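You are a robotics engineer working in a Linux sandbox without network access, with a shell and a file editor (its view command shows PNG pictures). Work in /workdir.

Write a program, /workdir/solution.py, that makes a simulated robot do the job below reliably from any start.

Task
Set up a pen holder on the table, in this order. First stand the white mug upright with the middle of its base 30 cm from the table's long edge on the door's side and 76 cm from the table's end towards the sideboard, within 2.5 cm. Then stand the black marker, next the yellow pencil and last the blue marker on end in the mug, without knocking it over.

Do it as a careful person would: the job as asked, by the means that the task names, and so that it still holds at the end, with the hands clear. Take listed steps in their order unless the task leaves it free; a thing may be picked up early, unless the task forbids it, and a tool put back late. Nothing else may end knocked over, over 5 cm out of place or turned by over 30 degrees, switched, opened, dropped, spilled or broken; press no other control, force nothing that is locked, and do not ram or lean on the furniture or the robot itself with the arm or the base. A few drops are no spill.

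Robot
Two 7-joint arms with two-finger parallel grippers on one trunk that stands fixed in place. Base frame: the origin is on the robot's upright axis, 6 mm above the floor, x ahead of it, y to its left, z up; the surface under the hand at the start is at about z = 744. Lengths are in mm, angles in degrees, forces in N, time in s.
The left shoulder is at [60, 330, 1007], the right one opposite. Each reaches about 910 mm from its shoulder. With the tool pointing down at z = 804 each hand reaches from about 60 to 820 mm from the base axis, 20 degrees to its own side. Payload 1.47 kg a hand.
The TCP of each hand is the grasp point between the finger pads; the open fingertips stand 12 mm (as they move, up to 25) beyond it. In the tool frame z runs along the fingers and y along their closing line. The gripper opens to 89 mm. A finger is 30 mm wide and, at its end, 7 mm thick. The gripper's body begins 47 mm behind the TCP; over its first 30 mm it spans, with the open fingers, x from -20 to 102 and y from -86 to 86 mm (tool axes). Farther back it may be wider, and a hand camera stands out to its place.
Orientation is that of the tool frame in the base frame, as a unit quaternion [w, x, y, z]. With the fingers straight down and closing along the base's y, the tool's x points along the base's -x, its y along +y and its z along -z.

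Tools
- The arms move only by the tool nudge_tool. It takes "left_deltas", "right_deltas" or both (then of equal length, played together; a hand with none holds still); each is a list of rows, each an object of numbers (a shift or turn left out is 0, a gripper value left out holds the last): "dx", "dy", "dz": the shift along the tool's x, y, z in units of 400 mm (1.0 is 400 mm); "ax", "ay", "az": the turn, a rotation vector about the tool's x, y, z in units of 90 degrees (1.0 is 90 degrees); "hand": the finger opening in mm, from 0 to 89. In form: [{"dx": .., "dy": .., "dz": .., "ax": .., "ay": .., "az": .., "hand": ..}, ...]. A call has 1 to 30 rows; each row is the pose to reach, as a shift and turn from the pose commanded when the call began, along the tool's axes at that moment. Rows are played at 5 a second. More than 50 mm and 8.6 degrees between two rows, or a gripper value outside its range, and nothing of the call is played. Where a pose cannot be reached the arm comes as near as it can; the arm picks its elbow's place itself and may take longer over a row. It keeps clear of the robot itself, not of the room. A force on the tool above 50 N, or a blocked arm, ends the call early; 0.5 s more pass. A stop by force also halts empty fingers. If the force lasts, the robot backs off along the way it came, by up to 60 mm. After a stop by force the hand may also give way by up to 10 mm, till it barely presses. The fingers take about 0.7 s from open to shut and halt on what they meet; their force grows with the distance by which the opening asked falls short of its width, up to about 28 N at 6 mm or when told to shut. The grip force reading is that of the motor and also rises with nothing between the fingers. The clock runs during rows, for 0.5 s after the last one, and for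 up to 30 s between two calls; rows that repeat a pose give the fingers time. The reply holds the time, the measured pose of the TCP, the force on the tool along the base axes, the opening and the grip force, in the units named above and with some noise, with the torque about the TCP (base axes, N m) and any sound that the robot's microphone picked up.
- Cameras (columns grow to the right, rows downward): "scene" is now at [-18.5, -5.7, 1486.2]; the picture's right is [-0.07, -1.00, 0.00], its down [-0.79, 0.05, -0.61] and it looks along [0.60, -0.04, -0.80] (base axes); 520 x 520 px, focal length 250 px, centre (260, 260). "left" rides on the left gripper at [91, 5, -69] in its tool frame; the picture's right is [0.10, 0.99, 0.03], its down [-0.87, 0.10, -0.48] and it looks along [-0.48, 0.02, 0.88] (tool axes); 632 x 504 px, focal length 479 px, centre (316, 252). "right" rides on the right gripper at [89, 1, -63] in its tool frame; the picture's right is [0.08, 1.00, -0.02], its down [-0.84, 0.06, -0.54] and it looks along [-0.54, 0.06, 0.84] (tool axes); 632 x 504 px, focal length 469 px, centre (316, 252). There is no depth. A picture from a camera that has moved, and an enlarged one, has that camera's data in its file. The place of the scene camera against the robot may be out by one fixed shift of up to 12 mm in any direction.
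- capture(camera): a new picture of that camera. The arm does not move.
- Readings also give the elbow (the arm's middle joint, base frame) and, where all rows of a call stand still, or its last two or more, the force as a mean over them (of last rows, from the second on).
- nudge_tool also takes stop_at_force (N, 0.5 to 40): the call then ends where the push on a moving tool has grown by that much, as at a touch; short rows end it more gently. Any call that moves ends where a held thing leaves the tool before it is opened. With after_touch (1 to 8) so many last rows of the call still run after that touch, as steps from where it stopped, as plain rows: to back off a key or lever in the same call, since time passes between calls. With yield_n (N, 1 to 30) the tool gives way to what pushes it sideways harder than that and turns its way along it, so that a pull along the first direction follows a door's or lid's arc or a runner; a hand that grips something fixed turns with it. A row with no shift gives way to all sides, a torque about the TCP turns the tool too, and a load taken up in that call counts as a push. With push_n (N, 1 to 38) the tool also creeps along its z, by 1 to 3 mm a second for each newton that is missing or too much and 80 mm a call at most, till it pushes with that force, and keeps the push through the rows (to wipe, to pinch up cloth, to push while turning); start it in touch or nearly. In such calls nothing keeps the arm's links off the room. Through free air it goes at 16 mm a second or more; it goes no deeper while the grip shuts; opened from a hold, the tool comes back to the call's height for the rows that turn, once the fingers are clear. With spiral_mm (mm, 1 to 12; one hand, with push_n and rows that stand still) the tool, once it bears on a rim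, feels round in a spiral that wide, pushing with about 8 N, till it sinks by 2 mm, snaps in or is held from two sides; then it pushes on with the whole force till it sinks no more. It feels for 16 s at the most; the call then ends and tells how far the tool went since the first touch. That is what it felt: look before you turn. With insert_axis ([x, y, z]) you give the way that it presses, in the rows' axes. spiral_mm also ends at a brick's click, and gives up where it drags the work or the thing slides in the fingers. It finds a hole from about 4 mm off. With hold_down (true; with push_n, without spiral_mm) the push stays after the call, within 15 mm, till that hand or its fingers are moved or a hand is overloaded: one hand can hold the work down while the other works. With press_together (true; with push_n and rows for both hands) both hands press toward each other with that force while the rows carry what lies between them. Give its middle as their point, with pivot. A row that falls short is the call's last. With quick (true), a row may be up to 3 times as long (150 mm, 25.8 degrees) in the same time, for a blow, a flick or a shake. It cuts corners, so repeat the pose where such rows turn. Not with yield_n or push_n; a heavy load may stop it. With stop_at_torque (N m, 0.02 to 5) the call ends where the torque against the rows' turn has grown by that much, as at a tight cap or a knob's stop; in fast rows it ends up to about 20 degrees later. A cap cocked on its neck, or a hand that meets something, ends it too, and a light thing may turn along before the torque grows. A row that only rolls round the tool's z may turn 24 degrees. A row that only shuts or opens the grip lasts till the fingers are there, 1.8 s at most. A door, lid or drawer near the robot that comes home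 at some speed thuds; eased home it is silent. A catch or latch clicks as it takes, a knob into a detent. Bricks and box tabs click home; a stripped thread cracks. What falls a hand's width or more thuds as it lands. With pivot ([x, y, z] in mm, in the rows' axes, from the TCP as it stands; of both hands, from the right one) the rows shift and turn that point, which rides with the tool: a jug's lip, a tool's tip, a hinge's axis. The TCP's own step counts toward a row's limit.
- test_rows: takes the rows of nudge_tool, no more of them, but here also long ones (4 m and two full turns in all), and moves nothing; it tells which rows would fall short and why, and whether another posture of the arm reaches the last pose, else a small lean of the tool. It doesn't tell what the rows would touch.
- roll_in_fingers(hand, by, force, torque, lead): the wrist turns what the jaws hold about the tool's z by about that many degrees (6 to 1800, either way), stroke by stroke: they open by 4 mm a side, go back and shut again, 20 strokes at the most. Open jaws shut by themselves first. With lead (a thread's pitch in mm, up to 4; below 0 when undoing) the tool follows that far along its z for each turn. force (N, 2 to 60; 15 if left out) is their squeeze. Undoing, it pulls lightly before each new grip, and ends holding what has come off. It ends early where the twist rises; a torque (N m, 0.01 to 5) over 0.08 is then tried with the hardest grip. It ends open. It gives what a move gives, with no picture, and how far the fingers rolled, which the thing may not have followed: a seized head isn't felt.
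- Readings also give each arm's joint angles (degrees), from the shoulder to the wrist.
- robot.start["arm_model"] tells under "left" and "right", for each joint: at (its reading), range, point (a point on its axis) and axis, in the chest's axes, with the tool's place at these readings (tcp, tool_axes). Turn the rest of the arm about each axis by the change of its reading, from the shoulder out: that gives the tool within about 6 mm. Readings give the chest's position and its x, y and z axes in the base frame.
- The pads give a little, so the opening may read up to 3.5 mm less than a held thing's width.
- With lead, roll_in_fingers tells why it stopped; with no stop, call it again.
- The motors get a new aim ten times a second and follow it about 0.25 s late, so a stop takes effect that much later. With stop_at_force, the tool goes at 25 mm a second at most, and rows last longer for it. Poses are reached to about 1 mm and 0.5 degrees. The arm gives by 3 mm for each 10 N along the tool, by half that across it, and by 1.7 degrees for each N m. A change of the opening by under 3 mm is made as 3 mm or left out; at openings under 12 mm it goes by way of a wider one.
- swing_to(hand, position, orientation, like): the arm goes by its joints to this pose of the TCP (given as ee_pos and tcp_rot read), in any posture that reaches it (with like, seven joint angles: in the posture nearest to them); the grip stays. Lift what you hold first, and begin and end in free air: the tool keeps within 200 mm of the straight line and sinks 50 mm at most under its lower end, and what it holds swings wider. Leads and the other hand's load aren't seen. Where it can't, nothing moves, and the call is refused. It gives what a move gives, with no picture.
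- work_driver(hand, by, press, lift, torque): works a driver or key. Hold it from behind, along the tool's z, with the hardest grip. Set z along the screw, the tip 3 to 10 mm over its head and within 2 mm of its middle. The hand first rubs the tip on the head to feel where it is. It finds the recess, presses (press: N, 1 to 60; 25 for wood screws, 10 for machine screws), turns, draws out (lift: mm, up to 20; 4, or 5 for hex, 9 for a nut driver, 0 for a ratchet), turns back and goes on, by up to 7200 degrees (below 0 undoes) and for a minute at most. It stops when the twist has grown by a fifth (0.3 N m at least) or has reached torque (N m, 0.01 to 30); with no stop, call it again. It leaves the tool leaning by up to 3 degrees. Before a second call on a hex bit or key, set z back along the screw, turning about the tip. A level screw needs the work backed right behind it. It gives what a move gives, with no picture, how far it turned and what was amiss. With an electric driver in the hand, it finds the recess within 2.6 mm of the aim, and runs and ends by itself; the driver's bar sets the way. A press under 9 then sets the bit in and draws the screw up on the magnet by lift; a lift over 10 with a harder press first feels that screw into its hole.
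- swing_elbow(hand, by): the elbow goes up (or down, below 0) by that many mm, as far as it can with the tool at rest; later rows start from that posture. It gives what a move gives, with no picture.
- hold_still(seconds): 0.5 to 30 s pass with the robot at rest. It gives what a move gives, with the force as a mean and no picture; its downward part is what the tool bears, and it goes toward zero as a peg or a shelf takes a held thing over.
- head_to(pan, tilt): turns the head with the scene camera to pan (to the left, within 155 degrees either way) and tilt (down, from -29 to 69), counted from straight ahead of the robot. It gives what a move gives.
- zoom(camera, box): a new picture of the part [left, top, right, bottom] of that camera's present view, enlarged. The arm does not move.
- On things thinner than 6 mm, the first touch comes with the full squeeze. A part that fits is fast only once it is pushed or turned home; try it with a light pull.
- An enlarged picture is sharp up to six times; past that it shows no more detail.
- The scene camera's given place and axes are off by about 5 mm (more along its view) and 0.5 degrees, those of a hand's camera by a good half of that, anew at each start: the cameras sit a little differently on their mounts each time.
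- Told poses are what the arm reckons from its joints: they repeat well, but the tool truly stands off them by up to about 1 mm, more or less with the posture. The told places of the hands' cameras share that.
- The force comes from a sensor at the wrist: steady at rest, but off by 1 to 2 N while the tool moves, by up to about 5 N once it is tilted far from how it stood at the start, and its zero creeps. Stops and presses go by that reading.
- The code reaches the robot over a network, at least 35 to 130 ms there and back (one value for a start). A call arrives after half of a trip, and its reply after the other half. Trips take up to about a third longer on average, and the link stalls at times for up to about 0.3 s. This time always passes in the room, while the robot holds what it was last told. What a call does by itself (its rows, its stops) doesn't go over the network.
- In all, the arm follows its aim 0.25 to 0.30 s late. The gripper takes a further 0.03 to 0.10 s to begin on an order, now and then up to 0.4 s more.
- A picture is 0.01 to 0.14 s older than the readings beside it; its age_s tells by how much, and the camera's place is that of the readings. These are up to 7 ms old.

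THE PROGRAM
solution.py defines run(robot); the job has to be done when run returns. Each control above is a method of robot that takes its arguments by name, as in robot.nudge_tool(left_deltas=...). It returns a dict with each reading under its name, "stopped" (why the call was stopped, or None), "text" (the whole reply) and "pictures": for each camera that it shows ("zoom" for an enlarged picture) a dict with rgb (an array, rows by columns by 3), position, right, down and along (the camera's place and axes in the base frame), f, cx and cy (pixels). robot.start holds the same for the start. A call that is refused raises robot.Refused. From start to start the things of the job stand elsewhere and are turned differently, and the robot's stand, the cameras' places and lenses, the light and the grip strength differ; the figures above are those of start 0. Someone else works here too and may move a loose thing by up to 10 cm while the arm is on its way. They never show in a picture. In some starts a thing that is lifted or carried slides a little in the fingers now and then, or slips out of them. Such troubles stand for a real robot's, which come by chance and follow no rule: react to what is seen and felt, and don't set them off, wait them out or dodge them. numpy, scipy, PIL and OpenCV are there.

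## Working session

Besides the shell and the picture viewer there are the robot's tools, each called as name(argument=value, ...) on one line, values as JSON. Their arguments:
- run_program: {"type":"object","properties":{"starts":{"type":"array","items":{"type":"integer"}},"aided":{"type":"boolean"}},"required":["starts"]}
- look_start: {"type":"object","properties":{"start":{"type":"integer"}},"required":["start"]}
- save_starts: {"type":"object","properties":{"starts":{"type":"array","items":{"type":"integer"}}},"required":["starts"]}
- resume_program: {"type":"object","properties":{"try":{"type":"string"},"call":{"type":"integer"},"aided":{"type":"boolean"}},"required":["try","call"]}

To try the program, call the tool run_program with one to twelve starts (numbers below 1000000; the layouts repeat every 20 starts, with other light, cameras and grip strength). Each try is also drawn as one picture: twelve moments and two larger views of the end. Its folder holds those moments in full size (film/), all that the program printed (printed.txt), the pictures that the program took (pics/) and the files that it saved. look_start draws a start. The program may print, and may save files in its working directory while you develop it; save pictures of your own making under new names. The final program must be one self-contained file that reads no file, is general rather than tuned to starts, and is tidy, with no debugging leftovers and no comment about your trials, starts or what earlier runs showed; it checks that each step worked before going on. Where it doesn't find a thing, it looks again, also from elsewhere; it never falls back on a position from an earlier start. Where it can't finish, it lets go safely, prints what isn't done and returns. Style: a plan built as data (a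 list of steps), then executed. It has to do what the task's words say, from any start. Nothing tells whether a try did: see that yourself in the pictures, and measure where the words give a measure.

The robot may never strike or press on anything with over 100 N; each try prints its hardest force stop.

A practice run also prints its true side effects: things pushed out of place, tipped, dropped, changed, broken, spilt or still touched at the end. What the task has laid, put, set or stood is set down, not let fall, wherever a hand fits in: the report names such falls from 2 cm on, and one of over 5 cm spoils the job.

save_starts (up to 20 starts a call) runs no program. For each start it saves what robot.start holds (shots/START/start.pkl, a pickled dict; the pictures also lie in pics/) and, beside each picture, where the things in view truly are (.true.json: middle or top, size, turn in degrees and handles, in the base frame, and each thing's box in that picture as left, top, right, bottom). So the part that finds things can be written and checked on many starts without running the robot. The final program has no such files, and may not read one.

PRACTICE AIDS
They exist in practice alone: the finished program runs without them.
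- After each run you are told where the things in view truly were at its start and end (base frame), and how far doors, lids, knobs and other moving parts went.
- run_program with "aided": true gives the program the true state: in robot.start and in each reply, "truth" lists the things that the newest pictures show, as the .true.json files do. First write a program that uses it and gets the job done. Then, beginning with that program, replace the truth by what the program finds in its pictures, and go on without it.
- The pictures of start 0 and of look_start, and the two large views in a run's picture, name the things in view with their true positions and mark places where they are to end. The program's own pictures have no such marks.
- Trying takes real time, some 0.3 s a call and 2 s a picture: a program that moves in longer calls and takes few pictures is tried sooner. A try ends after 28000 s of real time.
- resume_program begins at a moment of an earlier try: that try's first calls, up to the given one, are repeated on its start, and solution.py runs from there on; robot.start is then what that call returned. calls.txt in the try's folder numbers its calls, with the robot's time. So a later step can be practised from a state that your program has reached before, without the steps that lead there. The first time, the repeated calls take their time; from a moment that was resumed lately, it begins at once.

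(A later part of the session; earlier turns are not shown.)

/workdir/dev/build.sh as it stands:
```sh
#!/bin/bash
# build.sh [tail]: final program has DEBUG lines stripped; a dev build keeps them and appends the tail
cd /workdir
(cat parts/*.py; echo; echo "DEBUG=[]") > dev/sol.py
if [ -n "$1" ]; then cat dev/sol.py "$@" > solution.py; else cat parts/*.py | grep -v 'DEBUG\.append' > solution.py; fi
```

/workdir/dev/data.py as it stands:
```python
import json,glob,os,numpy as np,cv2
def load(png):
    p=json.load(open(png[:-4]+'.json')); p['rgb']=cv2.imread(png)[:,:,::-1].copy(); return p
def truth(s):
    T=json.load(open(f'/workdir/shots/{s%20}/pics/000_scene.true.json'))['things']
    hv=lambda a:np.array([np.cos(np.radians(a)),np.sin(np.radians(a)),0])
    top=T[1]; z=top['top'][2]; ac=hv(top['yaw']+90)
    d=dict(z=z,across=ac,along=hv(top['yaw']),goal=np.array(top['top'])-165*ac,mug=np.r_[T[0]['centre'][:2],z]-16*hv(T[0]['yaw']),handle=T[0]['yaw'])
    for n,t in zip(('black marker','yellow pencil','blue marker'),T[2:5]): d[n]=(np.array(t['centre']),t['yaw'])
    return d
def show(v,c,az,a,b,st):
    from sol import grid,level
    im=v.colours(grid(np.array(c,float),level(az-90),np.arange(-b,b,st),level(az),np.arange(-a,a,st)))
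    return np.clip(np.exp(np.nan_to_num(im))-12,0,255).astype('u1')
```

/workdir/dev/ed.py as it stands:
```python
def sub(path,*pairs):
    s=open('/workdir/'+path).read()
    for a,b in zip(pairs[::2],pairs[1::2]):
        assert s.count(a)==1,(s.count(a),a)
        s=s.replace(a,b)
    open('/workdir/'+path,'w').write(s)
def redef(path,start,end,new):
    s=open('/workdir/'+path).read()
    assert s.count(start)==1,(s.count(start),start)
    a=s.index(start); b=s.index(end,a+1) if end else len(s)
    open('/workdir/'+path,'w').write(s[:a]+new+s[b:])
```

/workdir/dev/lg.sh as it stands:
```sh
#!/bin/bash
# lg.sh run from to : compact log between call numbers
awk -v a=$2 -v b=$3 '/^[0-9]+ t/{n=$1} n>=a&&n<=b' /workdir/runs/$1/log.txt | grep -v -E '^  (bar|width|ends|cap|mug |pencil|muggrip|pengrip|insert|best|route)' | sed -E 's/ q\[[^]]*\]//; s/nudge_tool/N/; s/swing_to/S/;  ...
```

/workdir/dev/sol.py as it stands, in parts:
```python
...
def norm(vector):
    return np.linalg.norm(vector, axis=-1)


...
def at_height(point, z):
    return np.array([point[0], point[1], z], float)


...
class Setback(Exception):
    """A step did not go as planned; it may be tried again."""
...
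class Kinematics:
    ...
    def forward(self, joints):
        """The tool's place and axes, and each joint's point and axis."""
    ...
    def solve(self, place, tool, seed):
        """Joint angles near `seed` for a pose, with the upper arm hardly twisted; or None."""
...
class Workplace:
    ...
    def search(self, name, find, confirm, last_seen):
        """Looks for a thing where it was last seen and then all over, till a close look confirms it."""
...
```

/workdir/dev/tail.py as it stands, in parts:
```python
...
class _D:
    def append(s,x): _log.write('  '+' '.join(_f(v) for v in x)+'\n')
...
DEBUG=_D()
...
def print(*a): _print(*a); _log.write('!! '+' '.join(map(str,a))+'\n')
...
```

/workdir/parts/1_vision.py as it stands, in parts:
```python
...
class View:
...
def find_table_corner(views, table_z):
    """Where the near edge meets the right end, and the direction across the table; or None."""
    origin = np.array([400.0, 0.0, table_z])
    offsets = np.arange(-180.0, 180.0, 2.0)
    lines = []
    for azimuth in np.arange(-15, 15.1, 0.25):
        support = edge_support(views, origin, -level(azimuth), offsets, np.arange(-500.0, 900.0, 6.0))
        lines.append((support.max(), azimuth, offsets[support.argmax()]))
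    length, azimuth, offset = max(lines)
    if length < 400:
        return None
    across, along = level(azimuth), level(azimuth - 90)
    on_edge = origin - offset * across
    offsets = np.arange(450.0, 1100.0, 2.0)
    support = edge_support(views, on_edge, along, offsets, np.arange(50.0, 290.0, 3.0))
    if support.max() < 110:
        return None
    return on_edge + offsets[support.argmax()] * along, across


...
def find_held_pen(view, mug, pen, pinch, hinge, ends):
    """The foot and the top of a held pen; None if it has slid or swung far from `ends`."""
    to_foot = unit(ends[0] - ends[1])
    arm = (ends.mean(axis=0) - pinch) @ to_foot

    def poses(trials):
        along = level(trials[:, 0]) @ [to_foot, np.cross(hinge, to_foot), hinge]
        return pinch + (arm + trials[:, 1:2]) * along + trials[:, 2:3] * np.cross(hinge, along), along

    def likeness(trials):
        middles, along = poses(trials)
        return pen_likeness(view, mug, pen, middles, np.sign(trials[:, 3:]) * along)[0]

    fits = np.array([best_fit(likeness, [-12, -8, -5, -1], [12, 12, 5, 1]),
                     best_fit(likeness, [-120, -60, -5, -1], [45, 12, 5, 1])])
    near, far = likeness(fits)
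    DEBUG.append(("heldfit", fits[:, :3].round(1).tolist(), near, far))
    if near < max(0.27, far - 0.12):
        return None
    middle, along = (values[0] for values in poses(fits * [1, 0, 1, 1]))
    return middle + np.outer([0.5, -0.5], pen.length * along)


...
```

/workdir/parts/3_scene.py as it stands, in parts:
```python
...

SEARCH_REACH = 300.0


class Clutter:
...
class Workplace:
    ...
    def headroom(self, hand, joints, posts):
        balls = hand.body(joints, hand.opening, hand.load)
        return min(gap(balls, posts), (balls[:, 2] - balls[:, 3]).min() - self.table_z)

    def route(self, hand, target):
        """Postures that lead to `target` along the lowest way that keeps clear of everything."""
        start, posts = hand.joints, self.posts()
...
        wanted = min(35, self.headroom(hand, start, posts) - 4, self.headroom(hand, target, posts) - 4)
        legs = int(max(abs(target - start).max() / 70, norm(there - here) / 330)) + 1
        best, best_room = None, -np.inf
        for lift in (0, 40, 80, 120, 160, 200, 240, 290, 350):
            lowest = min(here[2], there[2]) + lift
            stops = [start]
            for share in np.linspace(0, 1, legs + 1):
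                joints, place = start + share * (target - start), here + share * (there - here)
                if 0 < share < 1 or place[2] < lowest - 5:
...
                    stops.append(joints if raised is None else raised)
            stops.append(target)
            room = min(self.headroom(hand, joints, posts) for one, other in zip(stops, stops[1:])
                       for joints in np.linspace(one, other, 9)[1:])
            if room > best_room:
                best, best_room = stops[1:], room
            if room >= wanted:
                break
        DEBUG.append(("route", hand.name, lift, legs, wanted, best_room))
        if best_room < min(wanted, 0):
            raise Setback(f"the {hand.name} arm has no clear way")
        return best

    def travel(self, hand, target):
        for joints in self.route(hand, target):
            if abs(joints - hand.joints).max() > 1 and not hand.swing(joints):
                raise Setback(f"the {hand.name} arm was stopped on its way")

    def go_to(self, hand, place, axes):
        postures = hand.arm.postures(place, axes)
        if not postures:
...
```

```bash
cd /workdir && grep -E 'inmug|above|floor|standing|heldfit' runs/013_start5/log.txt | cut -c1-150; grep -E '^  insert' runs/013_start5/log.txt | tail -1;  dev/lg.sh 013_start5 214 232 | cut -c1-200
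```

```text
  inmug view11 view13 [ 551.1 -301.5  753.2] [ 9.9 -2.3  0. ] True
  inmug view20 view22 [ 684.8 -125.3  753.2] [10.  -2.1  0. ] True
  above view31
  heldfit [[1.6, -4.1, -1.1], [1.6, -4.4, -1.2]] 0.83 0.83
  floor [-0.   0.7  7.2]
  inmug view34 view36 [ 684.4 -123.9  753.2] [ 9.6 -0.7  0. ] True
  standing black marker 0.78 0.52 [8. 2. 4.] [ 47.  -6. 133.]
  above view45
  heldfit [[-0.4, 10.9, -0.6], [-0.5, 10.8, -0.4]] 0.98 0.98
  floor [-0.3 -0.2  0.3]
  inmug view48 view50 [ 684.6 -124.3  753.2] [ 9.9 -1.2  0. ] True
  standing black marker 0.79 0.66 [10.  3.  4.] [ 46.  -6. 134.]
  standing yellow pencil 0.93 1.00 [-23.   1.   4.] [-46.  -0. 174.]
  inmug view58 view60 [ 684.8 -124.4  753.2] [ 9.9 -1.3  0. ] True
  standing black marker 0.78 0.64 [10.  3.  4.] [ 46.  -6. 134.]
  standing yellow pencil 0.93 1.00 [-23.   1.   4.] [-46.   0. 174.]
  standing blue marker 0.68 0.00 [29. -2.  4.] [ 19.  -2. 139.]
  above view69
  heldfit [[2.0, -4.5, -2.0], [2.2, -4.4, -2.1]] 0.90 0.90
  floor [-0.4  0.4  2.4]
  inmug view72 view74 [ 685.7 -123.5  753.2] [ 9.6 -0.7  0. ] True
  standing black marker 0.72 0.25 [18. -3.  4.] [ 23. -38. 135.]
  standing yellow pencil 0.84 0.92 [19. 31.  4.] [-18. -80. 130.]
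  standing blue marker 0.80 0.73 [-11. -11.   4.] [-20. -38. 136.]
  insert 90 240 [21.2 18.2 16.7  9.1] 96.10 [-6. 46.  0. 88. 73. 80. 43.]
214 t334.2 N right [511.9,85.2,782.2] w16.8 F[-0.2,-0.4,1.3]
215 t335.8 N right [512.8,84.0,826.4] w16.8 F[-0.4,-0.7,-0.3]
216 t337.4 S right [533.4,82.1,826.4] w16.8 F[-0.6,-0.3,-0.2]
217 t340.7 S right [533.4,82.4,1026.1] w16.8 F[-0.5,-0.3,-0.1]
218 t342.4 S right [601.2,-44.7,1025.7] w16.8 F[-0.3,-0.2,-0.3]
219 t345.1 S right [668.5,-172.4,1026.7] w16.8 F[0.0,-0.7,-0.3]
220 t346.0 S right [668.6,-172.7,975.7] w16.8 F[0.1,-0.7,-0.5]
221 t346.0 capture  scene view68 TRUE ena[698,-127,793]y-14h80 mar[710,-127,825]y160h137 pen[682,-147,821]y71h131 mar[670,-146,932]y63h138
222 t346.0 zoom  zoom view69 TRUE ena[698,-127,793]y-14h80 mar[710,-127,825]y160h137 pen[682,-147,821]y71h131 mar[670,-146,932]y63h138
  above view69
  heldfit [[2.0,-4.5,-2.0],[2.2,-4.4,-2.1]] 0.90 0.90
223 t347.7 N right [668.6,-173.7,963.8] w16.8 F[0.2,-1.0,-0.2]
224 t354.3 N right [668.4,-174.3,874.4] w16.8 F[0.3,-1.0,-0.5]
225 t356.7 N right [668.1,-173.9,866.8] w16.8 F[0.1,-0.5,0.6] STOP touch
  floor [-0.4  0.4  2.4]
226 t356.7 capture  scene view70 TRUE ena[699,-128,793]y-16h80 mar[698,-146,822]y87h134 pen[683,-147,820]y71h131 mar[670,-146,824]y68h137
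227 t356.7 zoom  zoom view71 TRUE ena[699,-128,793]y-16h80 mar[698,-146,822]y87h134 pen[683,-147,820]y71h131 mar[670,-146,824]y68h137
228 t358.4 N right [668.0,-173.8,866.8] w20.8 F[0.3,-0.6,-0.2]
229 t359.6 N right [665.5,-175.0,866.5] w35.6 F[0.4,-0.8,0.0]
230 t361.6 N right [663.7,-219.6,886.6] w35.6 F[0.1,-0.4,-0.1]
231 t362.9 N right [662.8,-239.9,966.5] w35.6 F[0.0,-0.6,-0.1]
232 t364.0 S right [663.1,-239.9,1006.0] w35.6 F[-0.1,-0.7,-0.4]
```

View /workdir/runs/013_start5/film.png

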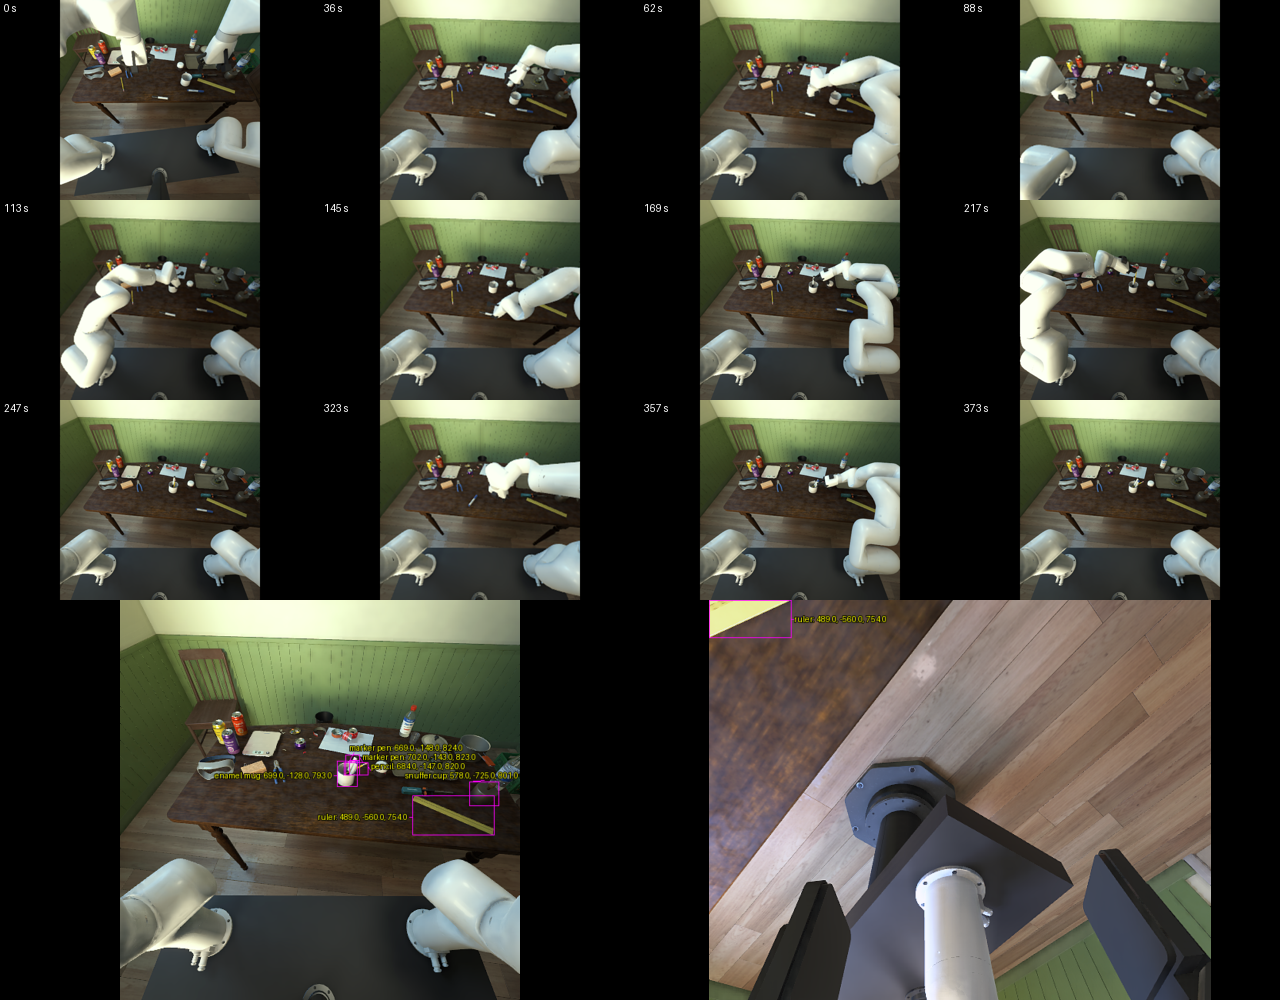

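```bash
cd /workdir && for s in 5 2 0 3; do echo == $s; grep -E '^[0-9]+ t.*pen\[[0-9]+, -?[0-9]+, 8[0-9][0-9]\]' runs/013_start$s/log.txt | grep -v zoom | sed -E 's/ TRUE.*(pen\[[^]]*\]\S*).*/ \1/; s/capture //' | tr '\n' ';' ; echo; done; cat dev/creep.py | head -30
```

```text
== 5
146 t228.3  scene view46 pen[650, -124, 842]y5h172;155 t240.5  left view48 pen[649, -124, 842]y4h172;159 t246.8  scene view49 pen[649, -124, 842]y4h172;161 t246.8  scene view51 pen[649, -124, 842]y4h172;166 t251.6  right view55 pen[649, -124, 842]y4h172;172 t261.9  left view56 pen[649, -124, 842]y4h172;174 t265.4  left view57 pen[649, -124, 842]y4h172;190 t300.7  left view58 pen[649, -124, 842]y4h172;194 t306.2  scene view59 pen[649, -124, 842]y4h172;196 t306.2  scene view61 pen[649, -124, 842]y4h172;202 t313.2  left view65 pen[649, -124, 842]y4h172;209 t324.3  right view66 pen[649, -124, 842]y4h172;211 t327.8  right view67 pen[649, -124, 842]y4h172;221 t346.0  scene view68 pen[682, -147, 821]y71h131;226 t356.7  scene view70 pen[683, -147, 820]y71h131;236 t368.7  right view72 pen[684, -147, 820]y72h131;239 t372.5  scene view73 pen[684, -147, 820]y72h131;241 t372.5  scene view75 pen[684, -147, 820]y72h131;
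== 2
173 t274.4  scene view56 pen[683, 6, 843]y-175h172;183 t288.6  left view58 pen[683, 6, 843]y-175h172;187 t294.5  scene view59 pen[683, 6, 843]y-175h172;189 t294.5  scene view61 pen[683, 6, 843]y-175h172;195 t301.1  right view65 pen[683, 6, 843]y-175h172;199 t306.6  right view66 pen[683, 6, 843]y-175h172;201 t310.2  right view67 pen[683, 6, 843]y-175h172;211 t328.4  scene view68 pen[683, 6, 843]y-175h172;216 t339.5  scene view70 pen[729, -17, 822]y-84h131;225 t351.9  right view72 pen[729, -17, 822]y-84h131;229 t357.8  scene view73 pen[729, -17, 822]y-84h131;231 t357.8  scene view75 pen[729, -17, 822]y-84h131;
== 0
170 t281.4  scene view55 pen[614, -59, 834]y12h171;178 t292.9  left view57 pen[624, -70, 812]y34h130;182 t298.9  scene view58 pen[624, -70, 812]y34h130;184 t298.9  scene view60 pen[624, -70, 812]y34h130;189 t304.8  right view64 pen[624, -70, 812]y34h130;195 t315.3  left view65 pen[624, -70, 812]y34h130;197 t319.1  left view66 pen[624, -70, 812]y34h130;206 t335.6  scene view67 pen[624, -70, 812]y34h130;211 t347.1  scene view69 pen[624, -70, 812]y34h130;220 t358.9  left view71 pen[624, -70, 812]y34h130;224 t364.2  scene view72 pen[624, -70, 812]y34h130;226 t364.2  scene view74 pen[624, -70, 812]y34h130;
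== 3
269 t421.1  scene view86 pen[618, -19, 846]y-154h172;279 t434.0  right view88 pen[651, -45, 826]y-108h133;282 t438.2  scene view89 pen[651, -45, 826]y-108h133;284 t438.2  scene view91 pen[651, -45, 826]y-108h133;290 t445.0  left view95 pen[651, -45, 826]y-108h133;297 t457.1  right view96 pen[651, -45, 826]y-108h133;299 t461.4  right view97 pen[651, -45, 826]y-108h133;308 t477.2  scene view98 pen[651, -45, 826]y-108h133;313 t488.0  scene view100 pen[651, -45, 826]y-108h133;322 t500.2  right view102 pen[651, -45, 826]y-108h133;325 t504.4  scene view103 pen[651, -45, 826]y-108h133;327 t504.4  scene view105 pen[651, -45, 826]y-108h133;
import sys,glob,pickle,re,numpy as np
hv=lambda a:np.array([np.cos(np.radians(a)),np.sin(np.radians(a)),0])
for d in sorted(sum((glob.glob(f'/workdir/runs/{a}*') for a in sys.argv[1:]),[])):
    out=[];last=None;sign=None;sg=None;t0=None;w=None
    for l in open(d+'/log.txt'):
        if l.startswith('  pengrip'): sg=l.split()[2]
        m=re.search(r' w([\d.]+) ',l)
        if m: w=float(m[1])
        if w and 6<w<8.2: sign=sg; ww=w; continue
        m=re.search(r' t([\d.]+) .*ena(\[.*?\])y(-?\d+).* pen(\[.*?\])y(-?\d+)h(\d+)',l)
        if m and int(m[6])>100 and sign:
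            c=np.array(eval(m[4]))-(np.array(eval(m[2]))-16*hv(float(m[3]))); t0=t0 or float(m[1]); t=float(m[1])-t0
            s=f"h{m[6]} az{np.degrees(np.arctan2(c[1],c[0])):.0f} y{m[5]}"
            if s!=last: out.append(f"{t:.0f}s {s}"); last=s
    if out: print(d[-11:],'point' if sign=='1' else 'eraser',ww,' | '.join(out[:7]),f'({t:.0f}s)')
```

```bash
cd /workdir && cat > dev/pen2.py <<'E'
import sys,glob,re,numpy as np
hv=lambda a:np.array([np.cos(np.radians(a)),np.sin(np.radians(a)),0])
for d in sorted(sum((glob.glob(f'/workdir/runs/{a}*') for a in sys.argv[1:]),[])):
    out=[];w=None;sg=None;last=None;ins=''
    for l in open(d+'/log.txt'):
        if l.startswith('  pengrip'): sg=l.split()[2]
        if l.startswith('  insert'): ins=l.split()[1]+'/'+l.split()[2]
        m=re.search(r' w([\d.]+) ',l)
        if m: w=float(m[1])
        if l.startswith('  heldfit'): 
            if 5<w<8.2: out.append(('pt ' if sg=='1' else 'er ')+ins+' a'+','.join(l.split('[[')[1].split(']')[0].split(', ')[::2]))
            elif out: out.append('blue '+ins)
        m=re.search(r'ena(\[.*?\])y(-?\d+).* pen(\[.*?\])y(-?\d+)h(\d+)',l)
        if m and int(m[5])>100:
            c=np.array(eval(m[3]))-(np.array(eval(m[1]))-16*hv(float(m[2])))
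            s=f"({c[0]:.0f},{c[1]:.0f})y{(int(m[4])+90)%180-90}" if int(m[5])>150 else 'SLID'
            if s!=last: out.append(s); last=s
    print(d[-11:],' '.join(out))
E
python3 dev/pen2.py 012 013
```

```text
012_start11 
012_start15 (-33,1)y1 pt 90/180 a0.9,0.3 (-33,1)y12 blue 90/240
012_start16 (-33,0)y11 pt 90/180 a2.0,-3.8 (-33,-2)y34 SLID blue 75/150
012_start17 (-31,0)y1 er 90/180 a-0.6,1.4 (-30,1)y-5 (-34,1)y-5 blue 90/240
012_start18 (-33,1)y-2 pt -90/180 a0.4,-1.4 (-33,1)y-10 SLID blue -60/210
012_start19 (-31,-1)y-2 pt -90/180 a-0.4,-1.8 (-31,1)y6 (-35,1)y2 blue 90/240 (-35,1)y3
/012_start6 (-32,-0)y-1 er 90/180 a-1.3,0.1 (-31,-0)y-16 SLID blue -75/210
/012_start9 (-39,1)y-1 er 90/180 a-8.2,2.8 (-33,10)y62 (-33,9)y61 pt -90/180 a6.8,-0.6 (-34,1)y-1 blue 90/240
/013_start0 (-30,-1)y0 pt -90/180 a-1.7,0.2 (-29,0)y12 SLID blue -90/120
/013_start1 (-31,-2)y-1 pt -90/180 a0.4,-2.0 (-31,0)y-3 (-32,0)y-3 (-35,0)y-2 blue 75/270 (-35,-1)y-2
013_start11 (-34,1)y0 pt 90/180 a-0.0,-0.1 (-33,1)y0 blue -90/120
/013_start2 (-33,-1)y1 er -90/180 a-0.6,0.8 (-34,-1)y5 blue 60/120 SLID
/013_start3 (-33,1)y9 er 90/180 a2.1,-3.6 (-33,1)y26 SLID blue 60/120
/013_start4 (-33,-1)y1 pt -90/180 a0.5,-2.4 (-32,0)y-4 (-35,0)y-3 blue 90/240 (-35,0)y-4
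/013_start5 (-32,-2)y-1 pt -90/180 a-0.4,-0.6 (-32,-1)y5 (-33,-1)y4 SLID blue 90/240
/013_start7 (-32,-0)y-1 pt -90/180 a-0.5,-0.5 (-31,1)y6 (-35,1)y6 blue -90/120
```

```bash
cd /workdir && python3 - <<'E'
import sys; sys.path.insert(0,'dev')
from ed import *
sub('parts/1_vision.py','''        return None
    middle, along = (values[0] for values in poses(fits * [1, 0, 1, 1]))
''','''        return None
    if abs(fits[0, 0]) < 3.5:
        return ends
    middle, along = (values[0] for values in poses(fits * [1, 0, 1, 1]))
''','''    """The foot and the top of a held pen; None if it has slid or swung far from `ends`."""
''','''    """The foot and the top of a held pen: `ends` unless it has visibly swung; None if it is far off."""
''')
redef('parts/3_scene.py','    def route(','    def travel(','''    def route(self, hand, target):
        """Postures that lead to `target` along the lowest way that keeps clear of everything."""
        start, posts = hand.joints, self.posts()
        here, there = hand.arm.forward(start)[0], hand.arm.forward(target)[0]
        tightest_end = min(self.headroom(hand, joints, posts) for joints in (start, target))

        def room_at(joints):
            """Straight above its ends, the way may be as tight as these are."""
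            above_end = norm((hand.arm.forward(joints)[0] - [here, there])[:, :2]).min() < 12
            return self.headroom(hand, joints, posts) + above_end * max(CLEARANCE + 4 - tightest_end, 0)

        legs = int(max(abs(target - start).max() / 70, norm(there - here) / 330)) + 1
        best, best_room = None, 0.0
        for lift in (0, 40, 80, 120, 160, 200, 230, 260, 300, 350):
            lowest = min(here[2], there[2]) + lift
            stops = [start]
            for share in np.linspace(0, 1, legs + 1):
                joints, place = start + share * (target - start), here + share * (there - here)
                if 0 < share < 1 or place[2] < lowest - 5:
                    raised = hand.arm.solve(at_height(place, max(place[2], lowest)),
                                            hand.arm.forward(joints)[1], joints)
                    stops.append(joints if raised is None else raised)
            stops.append(target)
            room = min(room_at(joints) for one, other in zip(stops, stops[1:])
                       for joints in np.linspace(one, other, 11)[1:])
            if room > best_room:
                best, best_room = stops[1:], room
            if room >= CLEARANCE:
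                break
        DEBUG.append(("route", hand.name, lift, legs, tightest_end, best_room))
        if best is None:
            raise Setback(f"the {hand.name} arm has no clear way")
        return best

''')
sub('parts/3_scene.py','SEARCH_REACH = 300.0\n','SEARCH_REACH = 300.0\nCLEARANCE = 30.0\n')
E
dev/build.sh dev/tail.py; python3 -c "import sys; sys.path.insert(0,'dev'); import sol"
```

```text
(no output)
```

run_program(starts=[28,30,32,33,34,36], aided=true)

```text
start 28: the program ran to its end; ended at 331 s after 204 calls; force stops 0; side effects: none; picture: runs/015_start28/film.png
truly, at the start (base frame, mm): enamel mug middle [537.0, -170.0, 798.0], turned 22.0 degrees; table top top [827.0, 131.0, 758.0], turned -83.0 degrees; marker pen middle [609.0, 228.0, 767.0], turned 18.0 degrees; pencil middle [451.0, 486.0, 762.0], turned 167.0 degrees; marker pen middle [514.0, 40.0, 767.0], turned 98.0 degrees; dial middle [717.0, -67.0, 806.0], turned to 0.0 degrees (shut 0.0, open 355.0); kitchen timer middle [717.0, -67.0, 775.0], turned -57.0 degrees; long gas lighter middle [671.0, -285.0, 769.0], turned -73.0 degrees; lighter gas slide middle [679.0, -255.0, 781.0], slid to 0.1 (shut 0.0, open 12.0); lighter trigger middle [664.0, -266.0, 768.0], slid to -0.0 (shut 0.0, open 8.0)
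truly, at the end (base frame, mm): enamel mug middle [681.0, 125.0, 798.0], turned 30.0 degrees; table top top [827.0, 131.0, 758.0], turned -83.0 degrees; marker pen middle [680.0, 124.0, 819.0], turned -127.0 degrees; pencil middle [634.0, 129.0, 847.0], turned 177.0 degrees; marker pen middle [654.0, 142.0, 829.0], turned 114.0 degrees; safety goggles middle [573.0, 768.0, 797.0], turned -102.0 degrees; sanding block middle [604.0, 549.0, 773.0], turned -85.0 degrees
truly, parts that move: dial turns from 0 (shut) to 355 (open) degrees: 0 at the start, 0 to 0 on the way, 0 at the end; lighter gas slide slides from 0 (shut) to 12 (open) mm: 0.1 at the start, 0.1 to 0.1 on the way, 0.1 at the end; lighter trigger slides from 0 (shut) to 8 (open) mm: -0 at the start, -0 to -0 on the way, -0 at the end; red strip turns from 0 (shut) to -41 (open) degrees: 1.1 at the start, 1.1 to 1.1 on the way, 1.1 at the end; red strip turns from 0 (shut) to -41 (open) degrees: 0.7 at the start, 0.7 to 0.7 on the way, 0.7 at the end; red strip turns from 0 (shut) to -41 (open) degrees: 0.3 at the start, 0.3 to 0.3 on the way, 0.3 at the end; red strip turns from 0 (shut) to -41 (open) degrees: 0.5 at the start, 0.5 to 0.5 on the way, 0.5 at the end; red strip turns from 0 (shut) to -41 (open) degrees: 0 at the start, 0 to 0 on the way, 0 at the end
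The pen holder is set up.

start 30: the program ran to its end; ended at 546 s after 355 calls; force stops 0; side effects: none; picture: runs/015_start30/film.png
truly, at the start (base frame, mm): enamel mug middle [612.0, -185.0, 793.0], turned -13.0 degrees; table top top [868.0, 129.0, 754.0], turned -84.0 degrees; marker pen middle [530.0, 190.0, 763.0], turned 138.0 degrees; pencil middle [505.0, 343.0, 757.0], turned -41.0 degrees; marker pen middle [578.0, 70.0, 763.0], turned 36.0 degrees; long gas lighter middle [732.0, -291.0, 764.0], turned -81.0 degrees; lighter gas slide middle [744.0, -262.0, 777.0], slid to 0.1 (shut 0.0, open 12.0); lighter trigger middle [727.0, -271.0, 763.0], slid to -0.0 (shut 0.0, open 8.0); ruler middle [538.0, -450.0, 755.0], turned -89.0 degrees
truly, at the end (base frame, mm): enamel mug middle [720.0, 106.0, 793.0], turned -20.0 degrees; marker pen middle [734.0, 112.0, 825.0], turned 2.0 degrees; pencil middle [671.0, 106.0, 843.0], turned 35.0 degrees; marker pen middle [703.0, 85.0, 824.0], turned 87.0 degrees; ruler middle [538.0, -450.0, 755.0], turned -89.0 degrees
truly, parts that move: lighter gas slide slides from 0 (shut) to 12 (open) mm: 0.1 at the start, 0.1 to 0.1 on the way, 0.1 at the end; lighter trigger slides from 0 (shut) to 8 (open) mm: -0 at the start, -0 to -0 on the way, -0 at the end; dial turns from 0 (shut) to 355 (open) degrees: 0 at the start, 0 to 0 on the way, 0 at the end; red strip turns from 0 (shut) to -41 (open) degrees: -0.2 at the start, -0.2 to -0.2 on the way, -0.2 at the end; red strip turns from 0 (shut) to -41 (open) degrees: -0.3 at the start, -0.3 to -0.3 on the way, -0.3 at the end; red strip turns from 0 (shut) to -41 (open) degrees: 0.2 at the start, 0.2 to 0.2 on the way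, 0.2 at the end; B-marked fuel tab turns from 0 (shut) to 100 (open) degrees: 0 at the start, 0 to 0 on the way, 0 at the end; red strip turns from 0 (shut) to -41 (open) degrees: 0.1 at the start, 0.1 to 0.1 on the way, 0.1 at the end
Setback: the black marker has slipped out of the fingers.
Setback: the right arm has no clear way.
Setback: the black marker has slipped out of the fingers.
Setback: the yellow pencil has slipped out of the fingers.
Setback: the blue marker has slipped out of the fingers.
The pen holder is set up.

start 32: the program ran to its end; ended at 356 s after 214 calls; force stops 0; side effects: none; picture: runs/015_start32/film.png
truly, at the start (base frame, mm): enamel mug middle [686.0, -159.0, 786.0], turned -12.0 degrees; table top top [871.0, 39.0, 746.0], turned -90.0 degrees; marker pen middle [511.0, 387.0, 755.0], turned 21.0 degrees; pencil middle [497.0, 232.0, 750.0], turned -35.0 degrees; marker pen middle [452.0, -53.0, 755.0], turned -90.0 degrees; lid middle [746.0, -660.0, 956.0], turned -80.0 degrees; water bottle middle [746.0, -660.0, 853.0], turned -80.0 degrees; snuffer cup middle [717.0, -560.0, 790.0], turned -90.0 degrees; ruler middle [550.0, -416.0, 748.0], turned -105.0 degrees
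truly, at the end (base frame, mm): enamel mug middle [722.0, 37.0, 786.0], turned -13.0 degrees; marker pen middle [737.0, 39.0, 818.0], turned -178.0 degrees; pencil middle [673.0, 40.0, 835.0], turned 1.0 degrees; marker pen middle [698.0, 66.0, 818.0], turned -71.0 degrees; ruler middle [550.0, -416.0, 748.0], turned -105.0 degrees
truly, parts that move: dial turns from 0 (shut) to 355 (open) degrees: 0 at the start, 0 to 0 on the way, 0 at the end; lighter trigger slides from 0 (shut) to 8 (open) mm: -0 at the start, -0 to -0 on the way, -0 at the end; lighter gas slide slides from 0 (shut) to 12 (open) mm: 0.1 at the start, 0.1 to 0.1 on the way, 0.1 at the end; red strip turns from 0 (shut) to -41 (open) degrees: -0.2 at the start, -0.2 to -0.2 on the way, -0.2 at the end; red strip turns from 0 (shut) to -41 (open) degrees: -0.2 at the start, -0.2 to -0.2 on the way, -0.2 at the end; red strip turns from 0 (shut) to -41 (open) degrees: -0.2 at the start, -0.2 to -0.2 on the way, -0.2 at the end; red strip turns from 0 (shut) to -41 (open) degrees: -0.2 at the start, -0.2 to -0.2 on the way, -0.2 at the end; red strip turns from 0 (shut) to -41 (open) degrees: 0.2 at the start, 0.2 to 0.2 on the way, 0.2 at the end
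The pen holder is set up.

start 33: the program ran to its end; ended at 360 s after 232 calls; force stops 0; side effects: none; picture: runs/015_start33/film.png
truly, at the start (base frame, mm): enamel mug middle [482.0, -287.0, 783.0], turned 22.0 degrees; table top top [787.0, 36.0, 743.0], turned -84.0 degrees; marker pen middle [491.0, 204.0, 752.0], turned 163.0 degrees; pencil middle [363.0, 377.0, 747.0], turned -117.0 degrees; marker pen middle [611.0, -170.0, 752.0], turned -50.0 degrees; dial middle [696.0, -129.0, 791.0], turned to 0.0 degrees (shut 0.0, open 355.0); lighter gas slide middle [659.0, -379.0, 766.0], slid to 0.1 (shut 0.0, open 12.0); long gas lighter middle [639.0, -402.0, 754.0], turned -100.0 degrees; lighter trigger middle [641.0, -382.0, 753.0], slid to -0.0 (shut 0.0, open 8.0); kitchen timer middle [696.0, -129.0, 760.0], turned -39.0 degrees; ruler middle [487.0, -559.0, 745.0], turned -103.0 degrees
truly, at the end (base frame, mm): enamel mug middle [642.0, 20.0, 783.0], turned 17.0 degrees; table top top [787.0, 36.0, 743.0], turned -84.0 degrees; marker pen middle [656.0, 14.0, 814.0], turned -5.0 degrees; pencil middle [622.0, 39.0, 812.0], turned 112.0 degrees; marker pen middle [602.0, 1.0, 814.0], turned 27.0 degrees; ruler middle [487.0, -559.0, 745.0], turned -103.0 degrees; safety goggles middle [572.0, 657.0, 782.0], turned -69.0 degrees; sanding block middle [568.0, 494.0, 758.0], turned -18.0 degrees
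truly, parts that move: dial turns from 0 (shut) to 355 (open) degrees: 0 at the start, 0 to 0 on the way, 0 at the end; lighter gas slide slides from 0 (shut) to 12 (open) mm: 0.1 at the start, 0.1 to 0.1 on the way, 0.1 at the end; lighter trigger slides from 0 (shut) to 8 (open) mm: -0 at the start, -0 to -0 on the way, -0 at the end; kitchen scale tare button slides from 0 (shut) to 2 (open) mm: -0 at the start, -0 to -0 on the way, -0 at the end; red strip turns from 0 (shut) to -41 (open) degrees: -0.3 at the start, -0.3 to -0.3 on the way, -0.3 at the end; red strip turns from 0 (shut) to -41 (open) degrees: 0.1 at the start, 0.1 to 0.1 on the way, 0.1 at the end; red strip turns from 0 (shut) to -41 (open) degrees: -0.2 at the start, -0.2 to -0.2 on the way, -0.2 at the end; red strip turns from 0 (shut) to -41 (open) degrees: 0.2 at the start, 0.2 to 0.2 on the way, 0.2 at the end
Setback: the yellow pencil is no longer where it was seen.
The pen holder is set up.

start 34: the program ran to its end; ended at 653 s after 415 calls; force stops 0; side effects: none; picture: runs/015_start34/film.png
truly, at the start (base frame, mm): enamel mug middle [558.0, -280.0, 793.0], turned 9.0 degrees; table top top [868.0, -19.0, 753.0], turned -89.0 degrees; marker pen middle [778.0, 145.0, 762.0], turned 36.0 degrees; pencil middle [513.0, 149.0, 756.0], turned -95.0 degrees; marker pen middle [449.0, -237.0, 762.0], turned 105.0 degrees; pliers middle [753.0, 252.0, 760.0], turned -22.0 degrees
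truly, at the end (base frame, mm): enamel mug middle [720.0, -17.0, 793.0], turned 6.0 degrees; table top top [868.0, -19.0, 753.0], turned -89.0 degrees; marker pen middle [712.0, -5.0, 813.0], turned -84.0 degrees; pencil middle [669.0, -19.0, 842.0], turned 179.0 degrees; marker pen middle [690.0, -41.0, 823.0], turned 73.0 degrees; ruler middle [570.0, -537.0, 754.0], turned -67.0 degrees
truly, parts that move: dial turns from 0 (shut) to 355 (open) degrees: 0 at the start, 0 to 0 on the way, 0 at the end; lighter trigger slides from 0 (shut) to 8 (open) mm: -0 at the start, -0 to -0 on the way, -0 at the end; lighter gas slide slides from 0 (shut) to 12 (open) mm: 0.1 at the start, 0.1 to 0.1 on the way, 0.1 at the end; red strip turns from 0 (shut) to -41 (open) degrees: 0 at the start, 0 to 0 on the way, 0 at the end; red strip turns from 0 (shut) to -41 (open) degrees: 0 at the start, 0 to 0 on the way, 0 at the end; red strip turns from 0 (shut) to -40 (open) degrees: 0 at the start, 0 to 0 on the way, 0 at the end; red strip turns from 0 (shut) to -40 (open) degrees: 0 at the start, 0 to 0 on the way, 0 at the end; red strip turns from 0 (shut) to -41 (open) degrees: 1.1 at the start, 1.1 to 1.1 on the way, 1.1 at the end
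Setback: the mug is no longer where it was seen.
Setback: the left arm has no clear way.
Setback: the right arm has no clear way.
Setback: the black marker has slipped out of the fingers.
Setback: the left arm has no clear way.
Setback: the black marker has slipped out of the fingers.
Setback: the black marker has slipped out of the fingers.
Setback: the blue marker has slipped out of the fingers.
The pen holder is set up.

start 36: the program ran to its end; ended at 672 s after 404 calls; force stops 0; side effects: none; picture: runs/015_start36/film.png
truly, at the start (base frame, mm): enamel mug middle [442.0, -286.0, 782.0], turned -18.0 degrees; table top top [831.0, -47.0, 742.0], turned -93.0 degrees; marker pen middle [742.0, 89.0, 751.0], turned -102.0 degrees; pencil middle [444.0, 351.0, 746.0], turned 49.0 degrees; marker pen middle [521.0, -62.0, 751.0], turned 74.0 degrees; lighter gas slide middle [606.0, -437.0, 765.0], slid to 0.1 (shut 0.0, open 12.0); lighter trigger middle [587.0, -435.0, 752.0], slid to -0.0 (shut 0.0, open 8.0); long gas lighter middle [579.0, -454.0, 752.0], turned -117.0 degrees
truly, at the end (base frame, mm): enamel mug middle [683.0, -41.0, 782.0], turned -20.0 degrees; table top top [831.0, -47.0, 742.0], turned -93.0 degrees; marker pen middle [696.0, -37.0, 813.0], turned 180.0 degrees; pencil middle [634.0, -36.0, 831.0], turned -7.0 degrees; marker pen middle [656.0, -61.0, 813.0], turned 70.0 degrees; ruler middle [454.0, -527.0, 743.0], turned -119.0 degrees; lid middle [673.0, -739.0, 952.0], turned -83.0 degrees
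truly, parts that move: lighter gas slide slides from 0 (shut) to 12 (open) mm: 0.1 at the start, 0.1 to 0.1 on the way, 0.1 at the end; lighter trigger slides from 0 (shut) to 8 (open) mm: -0 at the start, -0 to -0 on the way, -0 at the end; dial turns from 0 (shut) to 355 (open) degrees: 0 at the start, 0 to 0 on the way, 0 at the end; red strip turns from 0 (shut) to -41 (open) degrees: -0.2 at the start, -0.2 to -0.2 on the way, -0.2 at the end; red strip turns from 0 (shut) to -41 (open) degrees: -0.2 at the start, -0.2 to -0.2 on the way, -0.2 at the end; red strip turns from 0 (shut) to -41 (open) degrees: -0.2 at the start, -0.2 to -0.2 on the way, -0.2 at the end; red strip turns from 0 (shut) to -41 (open) degrees: -0.2 at the start, -0.2 to -0.2 on the way, -0.2 at the end; red strip turns from 0 (shut) to -41 (open) degrees: -0.3 at the start, -0.3 to -0.2 on the way, -0.2 at the end
Setback: the black marker has slipped out of the fingers.
Setback: the right arm was stopped on its way.
Setback: the left arm has no clear way.
Setback: the black marker has slipped out of the fingers.
Setback: the left arm has no clear way.
Setback: the black marker has slipped out of the fingers.
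The pen holder is set up.
```

```bash
cd /workdir && python3 dev/sumr.py 015; cat > dev/sb.sh <<'E'
#!/bin/bash
# sb.sh run n : the n lines before each setback
grep -v -E '^  (bar|width|ends|cap|mug |pencil|muggrip|best|track|touch)' /workdir/runs/$1/log.txt | awk '{k=$1} (k=="pengrip"||k=="insert")&&k==p{l=$0;next} {if(l!="")print l; l=""} (k=="pengrip"||k=="insert"){l=$0;p=k;next} {p=k;print}' | grep -B$2 -E "${3:-Setback}" | sed -E 's/ F\[[^]]*\]//; s/nudge_tool/N/; s/swing_to/S/; s/, /,/g; s/\. +/ /g; s/STOP stopped[^:]*:/STOP/; s/; the comm.*//' | cut -c1-${4:-150}
E
chmod +x dev/sb.sh; dev/sb.sh 015_start34 4; 
```

```text
015_start28 mugerr2.2 m118@45 | m118@45 p172@148 | m119@29 p171@160 m137@118  
      -90/0 a-2.0 s86/86 f0.1 | -90/150 a-0.9 s93/93 f-3.9 | -90/120 a-0.2 s92/92 f-0.7   
015_start30 mugerr2.5 m137@1 | m137@1 p172@-171 | m137@1 p172@-171 m133@-94  
      75/0 a-5.2 s68/68 f0.1 | -90/180 a1.1 s96/96 f-3.7 | 90/270 a-0.3 s66/66 f1.5  POSTURE 
015_start32 mugerr2.5 m137@-3 | m137@-3 p171@-179 | m137@-3 p171@-179 m137@108  
      -90/0 a1.1 s76/75 f2.3 | -90/180 a0.8 s96/96 f-0.4 | -90/120 a1.0 s89/88 f1.7   REFUSED
015_start33 mugerr2.6 m137@-2 | m137@-2 p133@99 | m137@-3 p133@101 m137@-150  
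      90/0 a-6.9 s81/81 f-1.2 | -90/180 a-1.6 s96/96 f2.4 | 90/210 a0.1 s79/79 f1.   
015_start34 mugerr2.3 m135@36 | m135@36 p171@-179 | m116@60 p171@-179 m137@-122  
      -90/0 a-1.5 s71/71 f1.1 | 90/180 a1.8 s95/95 f-2.6 | 90/240 a-2.5 s69/68 f0.8  POSTURE 
015_start36 mugerr2.5 m137@-3 | m137@-3 p172@-179 | m137@-3 p172@-179 m137@-115  
      90/0 a1.7 s69/69 f1.5 | -90/180 a-4.6 s97/97 f2.6 | 90/240 a-0.6 s82/82 f1.9 ['blaFFT'] POSTURE REFUSED
58 t93.5 S left [356.4,298.0,1005.0] w31.8 q[  8 -42 1 148 -4 67 26.]
59 t95.2 S left [432.8,-4.2,951.0] w31.8 q[ 40 -2 4 126 -12 42 34.]
60 t97.3 S left [509.7,-305.2,898.3] w31.8 q[55 52 0 60 -2 45 5.]
61 t97.3 capture  left view18 TRUE ena[600,-235,793]y8h80 mar[778,145,762]y36h18 pen[513,149,756]y-95h7 mar[449,-237,762]y105h18
!! Setback: the mug is no longer where it was seen.
--
115 t185.9 N left [740.4,120.1,781.5] w16.6 q[ 23 52 -2 76 -32 42 81.]
116 t187.5 N left [739.4,120.3,825.7] w16.6 q[ 24 48 -1 76 -32 46 79.]
  insert -90 0 [107.6  15.8  34.1   inf] 101.77 [10 67 -0 47 68 75 80.]
  route left 350 2 38.96 0.00
!! Setback: the left arm has no clear way.
--
149 t246.9 N right [600.4,164.7,781.7] w16.6 q[ 49 59 -0 62 -32 51 85.]
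150 t248.5 N right [601.0,163.4,826.3] w16.6 q[ 49 55 0 62 -31 55 83.]
  insert 90 0 [54 16.1 37.6  inf] 101.79 [ 7 65 -0 51 67 77 78.]
  route right 350 2 38.96 0.00
!! Setback: the right arm has no clear way.
--
  route right 40 2 101.23 48.85
152 t255.9 S right [599.5,163.6,921.6] w16.6 q[ 49 50 1 56 -28 66 77.]
153 t258.0 S right [571.9,-18.9,922.4] w16.6 q[ 32 16 2 111 -16 36 41.]
154 t259.7 S right [549.0,-187.5,924.0] w0.0 q[ 17 -3 -1 139 -1 18 3.] STOP the held thing left the tool
!! Setback: the black marker has slipped out of the fingers.
--
181 t300.8 N left [549.6,-176.1,781.6] w16.6 q[ 54 53 -2 73 -32 48 90.]
182 t302.4 N left [548.9,-175.1,825.8] w16.6 q[ 54 49 -2 73 -31 52 88.]
  insert -90 0 [112.4  16.1  35.6   inf] 101.71 [10 67 -0 47 67 74 80.]
  route left 350 2 38.96 0.00
!! Setback: the left arm has no clear way.
--
  route left 0 1 43.96 44.10
216 t360.2 S left [532.7,358.7,825.8] w16.6 q[ -7 6 4 150 2 -3 -3.]
  route left 160 2 38.96 38.37
217 t363.1 S left [536.2,359.1,976.1] w0.0 q[ -4 -15 0 142 1 25 -1.] STOP the held thing left the tool
!! Setback: the black marker has slipped out of the fingers.
--
241 t393.1 N left [457.5,364.6,824.9] w16.6 q[ -2 -5 -3 156 5 15 -13.]
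  insert -90 330 [118.3  16.5  17.5   inf] 100.98 [11 67 -0 53 77 73 73.]
  route left 0 1 44.77 44.77
242 t395.4 S left [536.7,364.5,824.6] w0.0 q[ -2 8 -2 140 5 18 -12.] STOP the held thing left the tool
!! Setback: the black marker has slipped out of the fingers.
--
357 t569.9 S left [522.3,-193.2,826.6] w20.0 q[ 45 40 2 92 26 26 -50.]
  route left 230 2 23.57 34.00
358 t573.9 S left [522.0,-193.2,1056.5] w20.0 q[ 46 27 -1 75 17 56 -37.]
359 t575.4 S left [549.1,-160.8,1049.8] w0.0 q[ 42 32 -2 64 16 68 -14.] POSTURE wanted [26 29 -0 73 42 67 23.] STOP the held thing left the tool
!! Setback: the blue marker has slipped out of the fingers.
```

```bash
cd /workdir && dev/sb.sh 015_start36 4 Setback 330; dev/sb.sh 015_start30 3 'no clear'
```

```text
96 t173.6 S left [750.0,135.5,977.6] w16.8 q[  6 56 2 37 26 84 -99.]
97 t176.1 S left [733.9,84.9,978.4] w16.8 q[  7 51 2 49 39 78 -36.]
98 t178.2 S left [718.4,35.1,978.1] w16.8 q[ 9 49 1 57 52 75 24.]
99 t180.0 S left [708.4,1.7,979.9] w0.0 q[12 50 0 57 57 76 69.] STOP the held thing left the tool
!! Setback: the black marker has slipped out of the fingers.
--
  route right 350 2 18.64 18.92
164 t274.7 S right [827.2,-233.0,935.7] w16.8 q[ 8 61 -2 34 0 68 31.]
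  REFUSED right [8.3,60.9,-2.1,34.2,0.2,68.2,31.3] [762.2783278560153,-137.59932136603607,936.2334628424517] [-0.24588176445089244,0.8239367632480918,-0.49204409027963136,-0.13624603223456963] [5.581558766119416,57.029137548107265,-0.07095098941900715,42.3355690095861,33.19829686921642,78.1407681640374,60.95075768089414]
165 t275.9 N right [817.6,-221.5,936.3] w16.8 q[ 8 66 -0 23 2 76 36.] NOTE right hand out of reach,approached as far as the arm can: row 2 (row 2: the arm is stretched; short by 4.0 mm and 2.0 degrees)
!! Setback: the right arm was stopped on its way.
--
  insert -90 0 [119.3  18.7  35.1   inf] 101.77 [13 58 -0 65 71 69 73.]
  route left 0 1 44.09 44.09
198 t338.1 S left [489.0,-268.1,815.1] w16.8 q[ 61 59 -0 58 -30 58 85.]
  route left 350 2 38.96 0.00
!! Setback: the left arm has no clear way.
199 t342.5 N left [489.3,-268.0,867.6] w0.0 q[ 61 55 0 56 -29 62 82.] STOP the held thing left the tool
!! Setback: the black marker has slipped out of the fingers.
--
228 t389.2 N left [488.5,-268.4,770.9] w16.8 q[ 61 63 -0 56 -31 55 87.]
229 t391.0 N left [488.0,-267.7,814.7] w16.8 q[ 61 59 0 57 -30 58 86.]
  insert -90 0 [119 18.9  35.4   inf] 101.77 [13 58 -0 65 71 69 73.]
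  route left 350 2 38.96 0.00
!! Setback: the left arm has no clear way.
--
264 t456.9 S right [510.7,156.6,815.0] w16.8 q[ 55 43 -1 84 -33 51 97.]
  route right 160 2 38.96 33.22
265 t459.2 S right [511.0,156.0,976.0] w8.8 q[ 55 34 0 74 -28 69 87.]
266 t459.8 S right [511.6,156.6,976.3] w0.0 q[ 55 34 0 73 -29 69 87.] POSTURE wanted [29 52 -0 39 14 94 95.] STOP the held thing left the tool
!! Setback: the black marker has slipped out of the fingers.
126 t199.8 N right [532.3,197.0,826.5] w17.7 q[ 56 56 -1 59 -29 65 97.]
  insert 75 0 [95 16.7 40.8  inf] 100.68 [22 58 -0 63 77 49 83.]
  route right 350 2 36.39 0.00
!! Setback: the right arm has no clear way.
```

```bash
cd /workdir && dev/sb.sh 015_start32 2 REFUSED 400 | sed -E 's/([0-9]\.[0-9])[0-9]+/\1/g'; grep -A2 REFUSED runs/015_start32/log.txt | tail -2 | cut -c1-200; python3 - <<'E'
import re,glob,numpy as np
E=[]
for d in glob.glob('/workdir/runs/01[235]_*'):
    for l in open(d+'/log.txt'):
        m=re.match(r'\d+ t\S+ swing_to .* q\[([^\]]*)\]',l)
        if m: E.append(float(m[1].split()[3]))
print(np.histogram(E,[0,25,35,45,55,65,80,180]))
E
dev/sb.sh 015_start36 0 'pengrip|insert|Setback' | head -30
```

```text
  route left 80 1 34.3 34.3
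200 t338.2 S left [687.2,152.1,1037.6] w36.0 q[-5 34 1 80 71 84 61.]
  REFUSED left [-5.1,34.4,0.9,80.2,71.2,84.2,61.3] [662.9,51.6,1039.0] [0.0,0.9,-0.2,0.2] [24.0,17.1,-0.0,93.3,4.8,42.6,-4.9]
201 t345.5 nudge_tool left [663.6, 52.2, 1040.5] w36.0 F[-0.3, -0.1, 0.3] q[26. 17. -2. 93.  5. 43. -5.]
202 t346.6 swing_to left [663.4, 52.0, 981.7] w36.0 F[-0.1, -0.1, 0.1] q[25. 20. -1. 99.  6. 34. -6.]
(array([   1,    3,   10,   23,   34,  113, 2025]), array([  0,  25,  35,  45,  55,  65,  80, 180]))
  pengrip left 1 22.00 27 7 87.70 24.38 [   8 62 0 58 32 60 -112.]
--
  insert -90 0 [119.2  19.2  35.6   inf] 101.77 [13 58 -0 65 71 70 73.]
--
!! Setback: the black marker has slipped out of the fingers.
--
  pengrip right 1 22.00 15 7 4.99 4.55 [ 8 67 -0 50 -2 47 33.]
--
  insert 90 30 [32.9 16.4 19.6  inf] 100.97 [ 7 56 -0 72 77 75 62.]
--
!! Setback: the right arm was stopped on its way.
--
  pengrip left 1 22.00 27 0 82.17 27.32 [ 62 59 -0 64 -33 53 91.]
--
  insert -90 0 [119.3  18.7  35.1   inf] 101.77 [13 58 -0 65 71 69 73.]
--
!! Setback: the left arm has no clear way.
--
!! Setback: the black marker has slipped out of the fingers.
--
  pengrip left 1 22.00 27 0 69.44 27.31 [ 61 63 -0 57 -31 55 88.]
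--
  insert -90 0 [119 18.9  35.4   inf] 101.77 [13 58 -0 65 71 69 73.]
--
!! Setback: the left arm has no clear way.
--
  pengrip right 1 22.00 27 0 114.37 28.41 [ 56 46 -0 87 -37 47 103.]
--
  insert 90 0 [44.2 15.9 37.2  inf] 101.78 [ 6 55 -0 69 68 74 69.]
--
```

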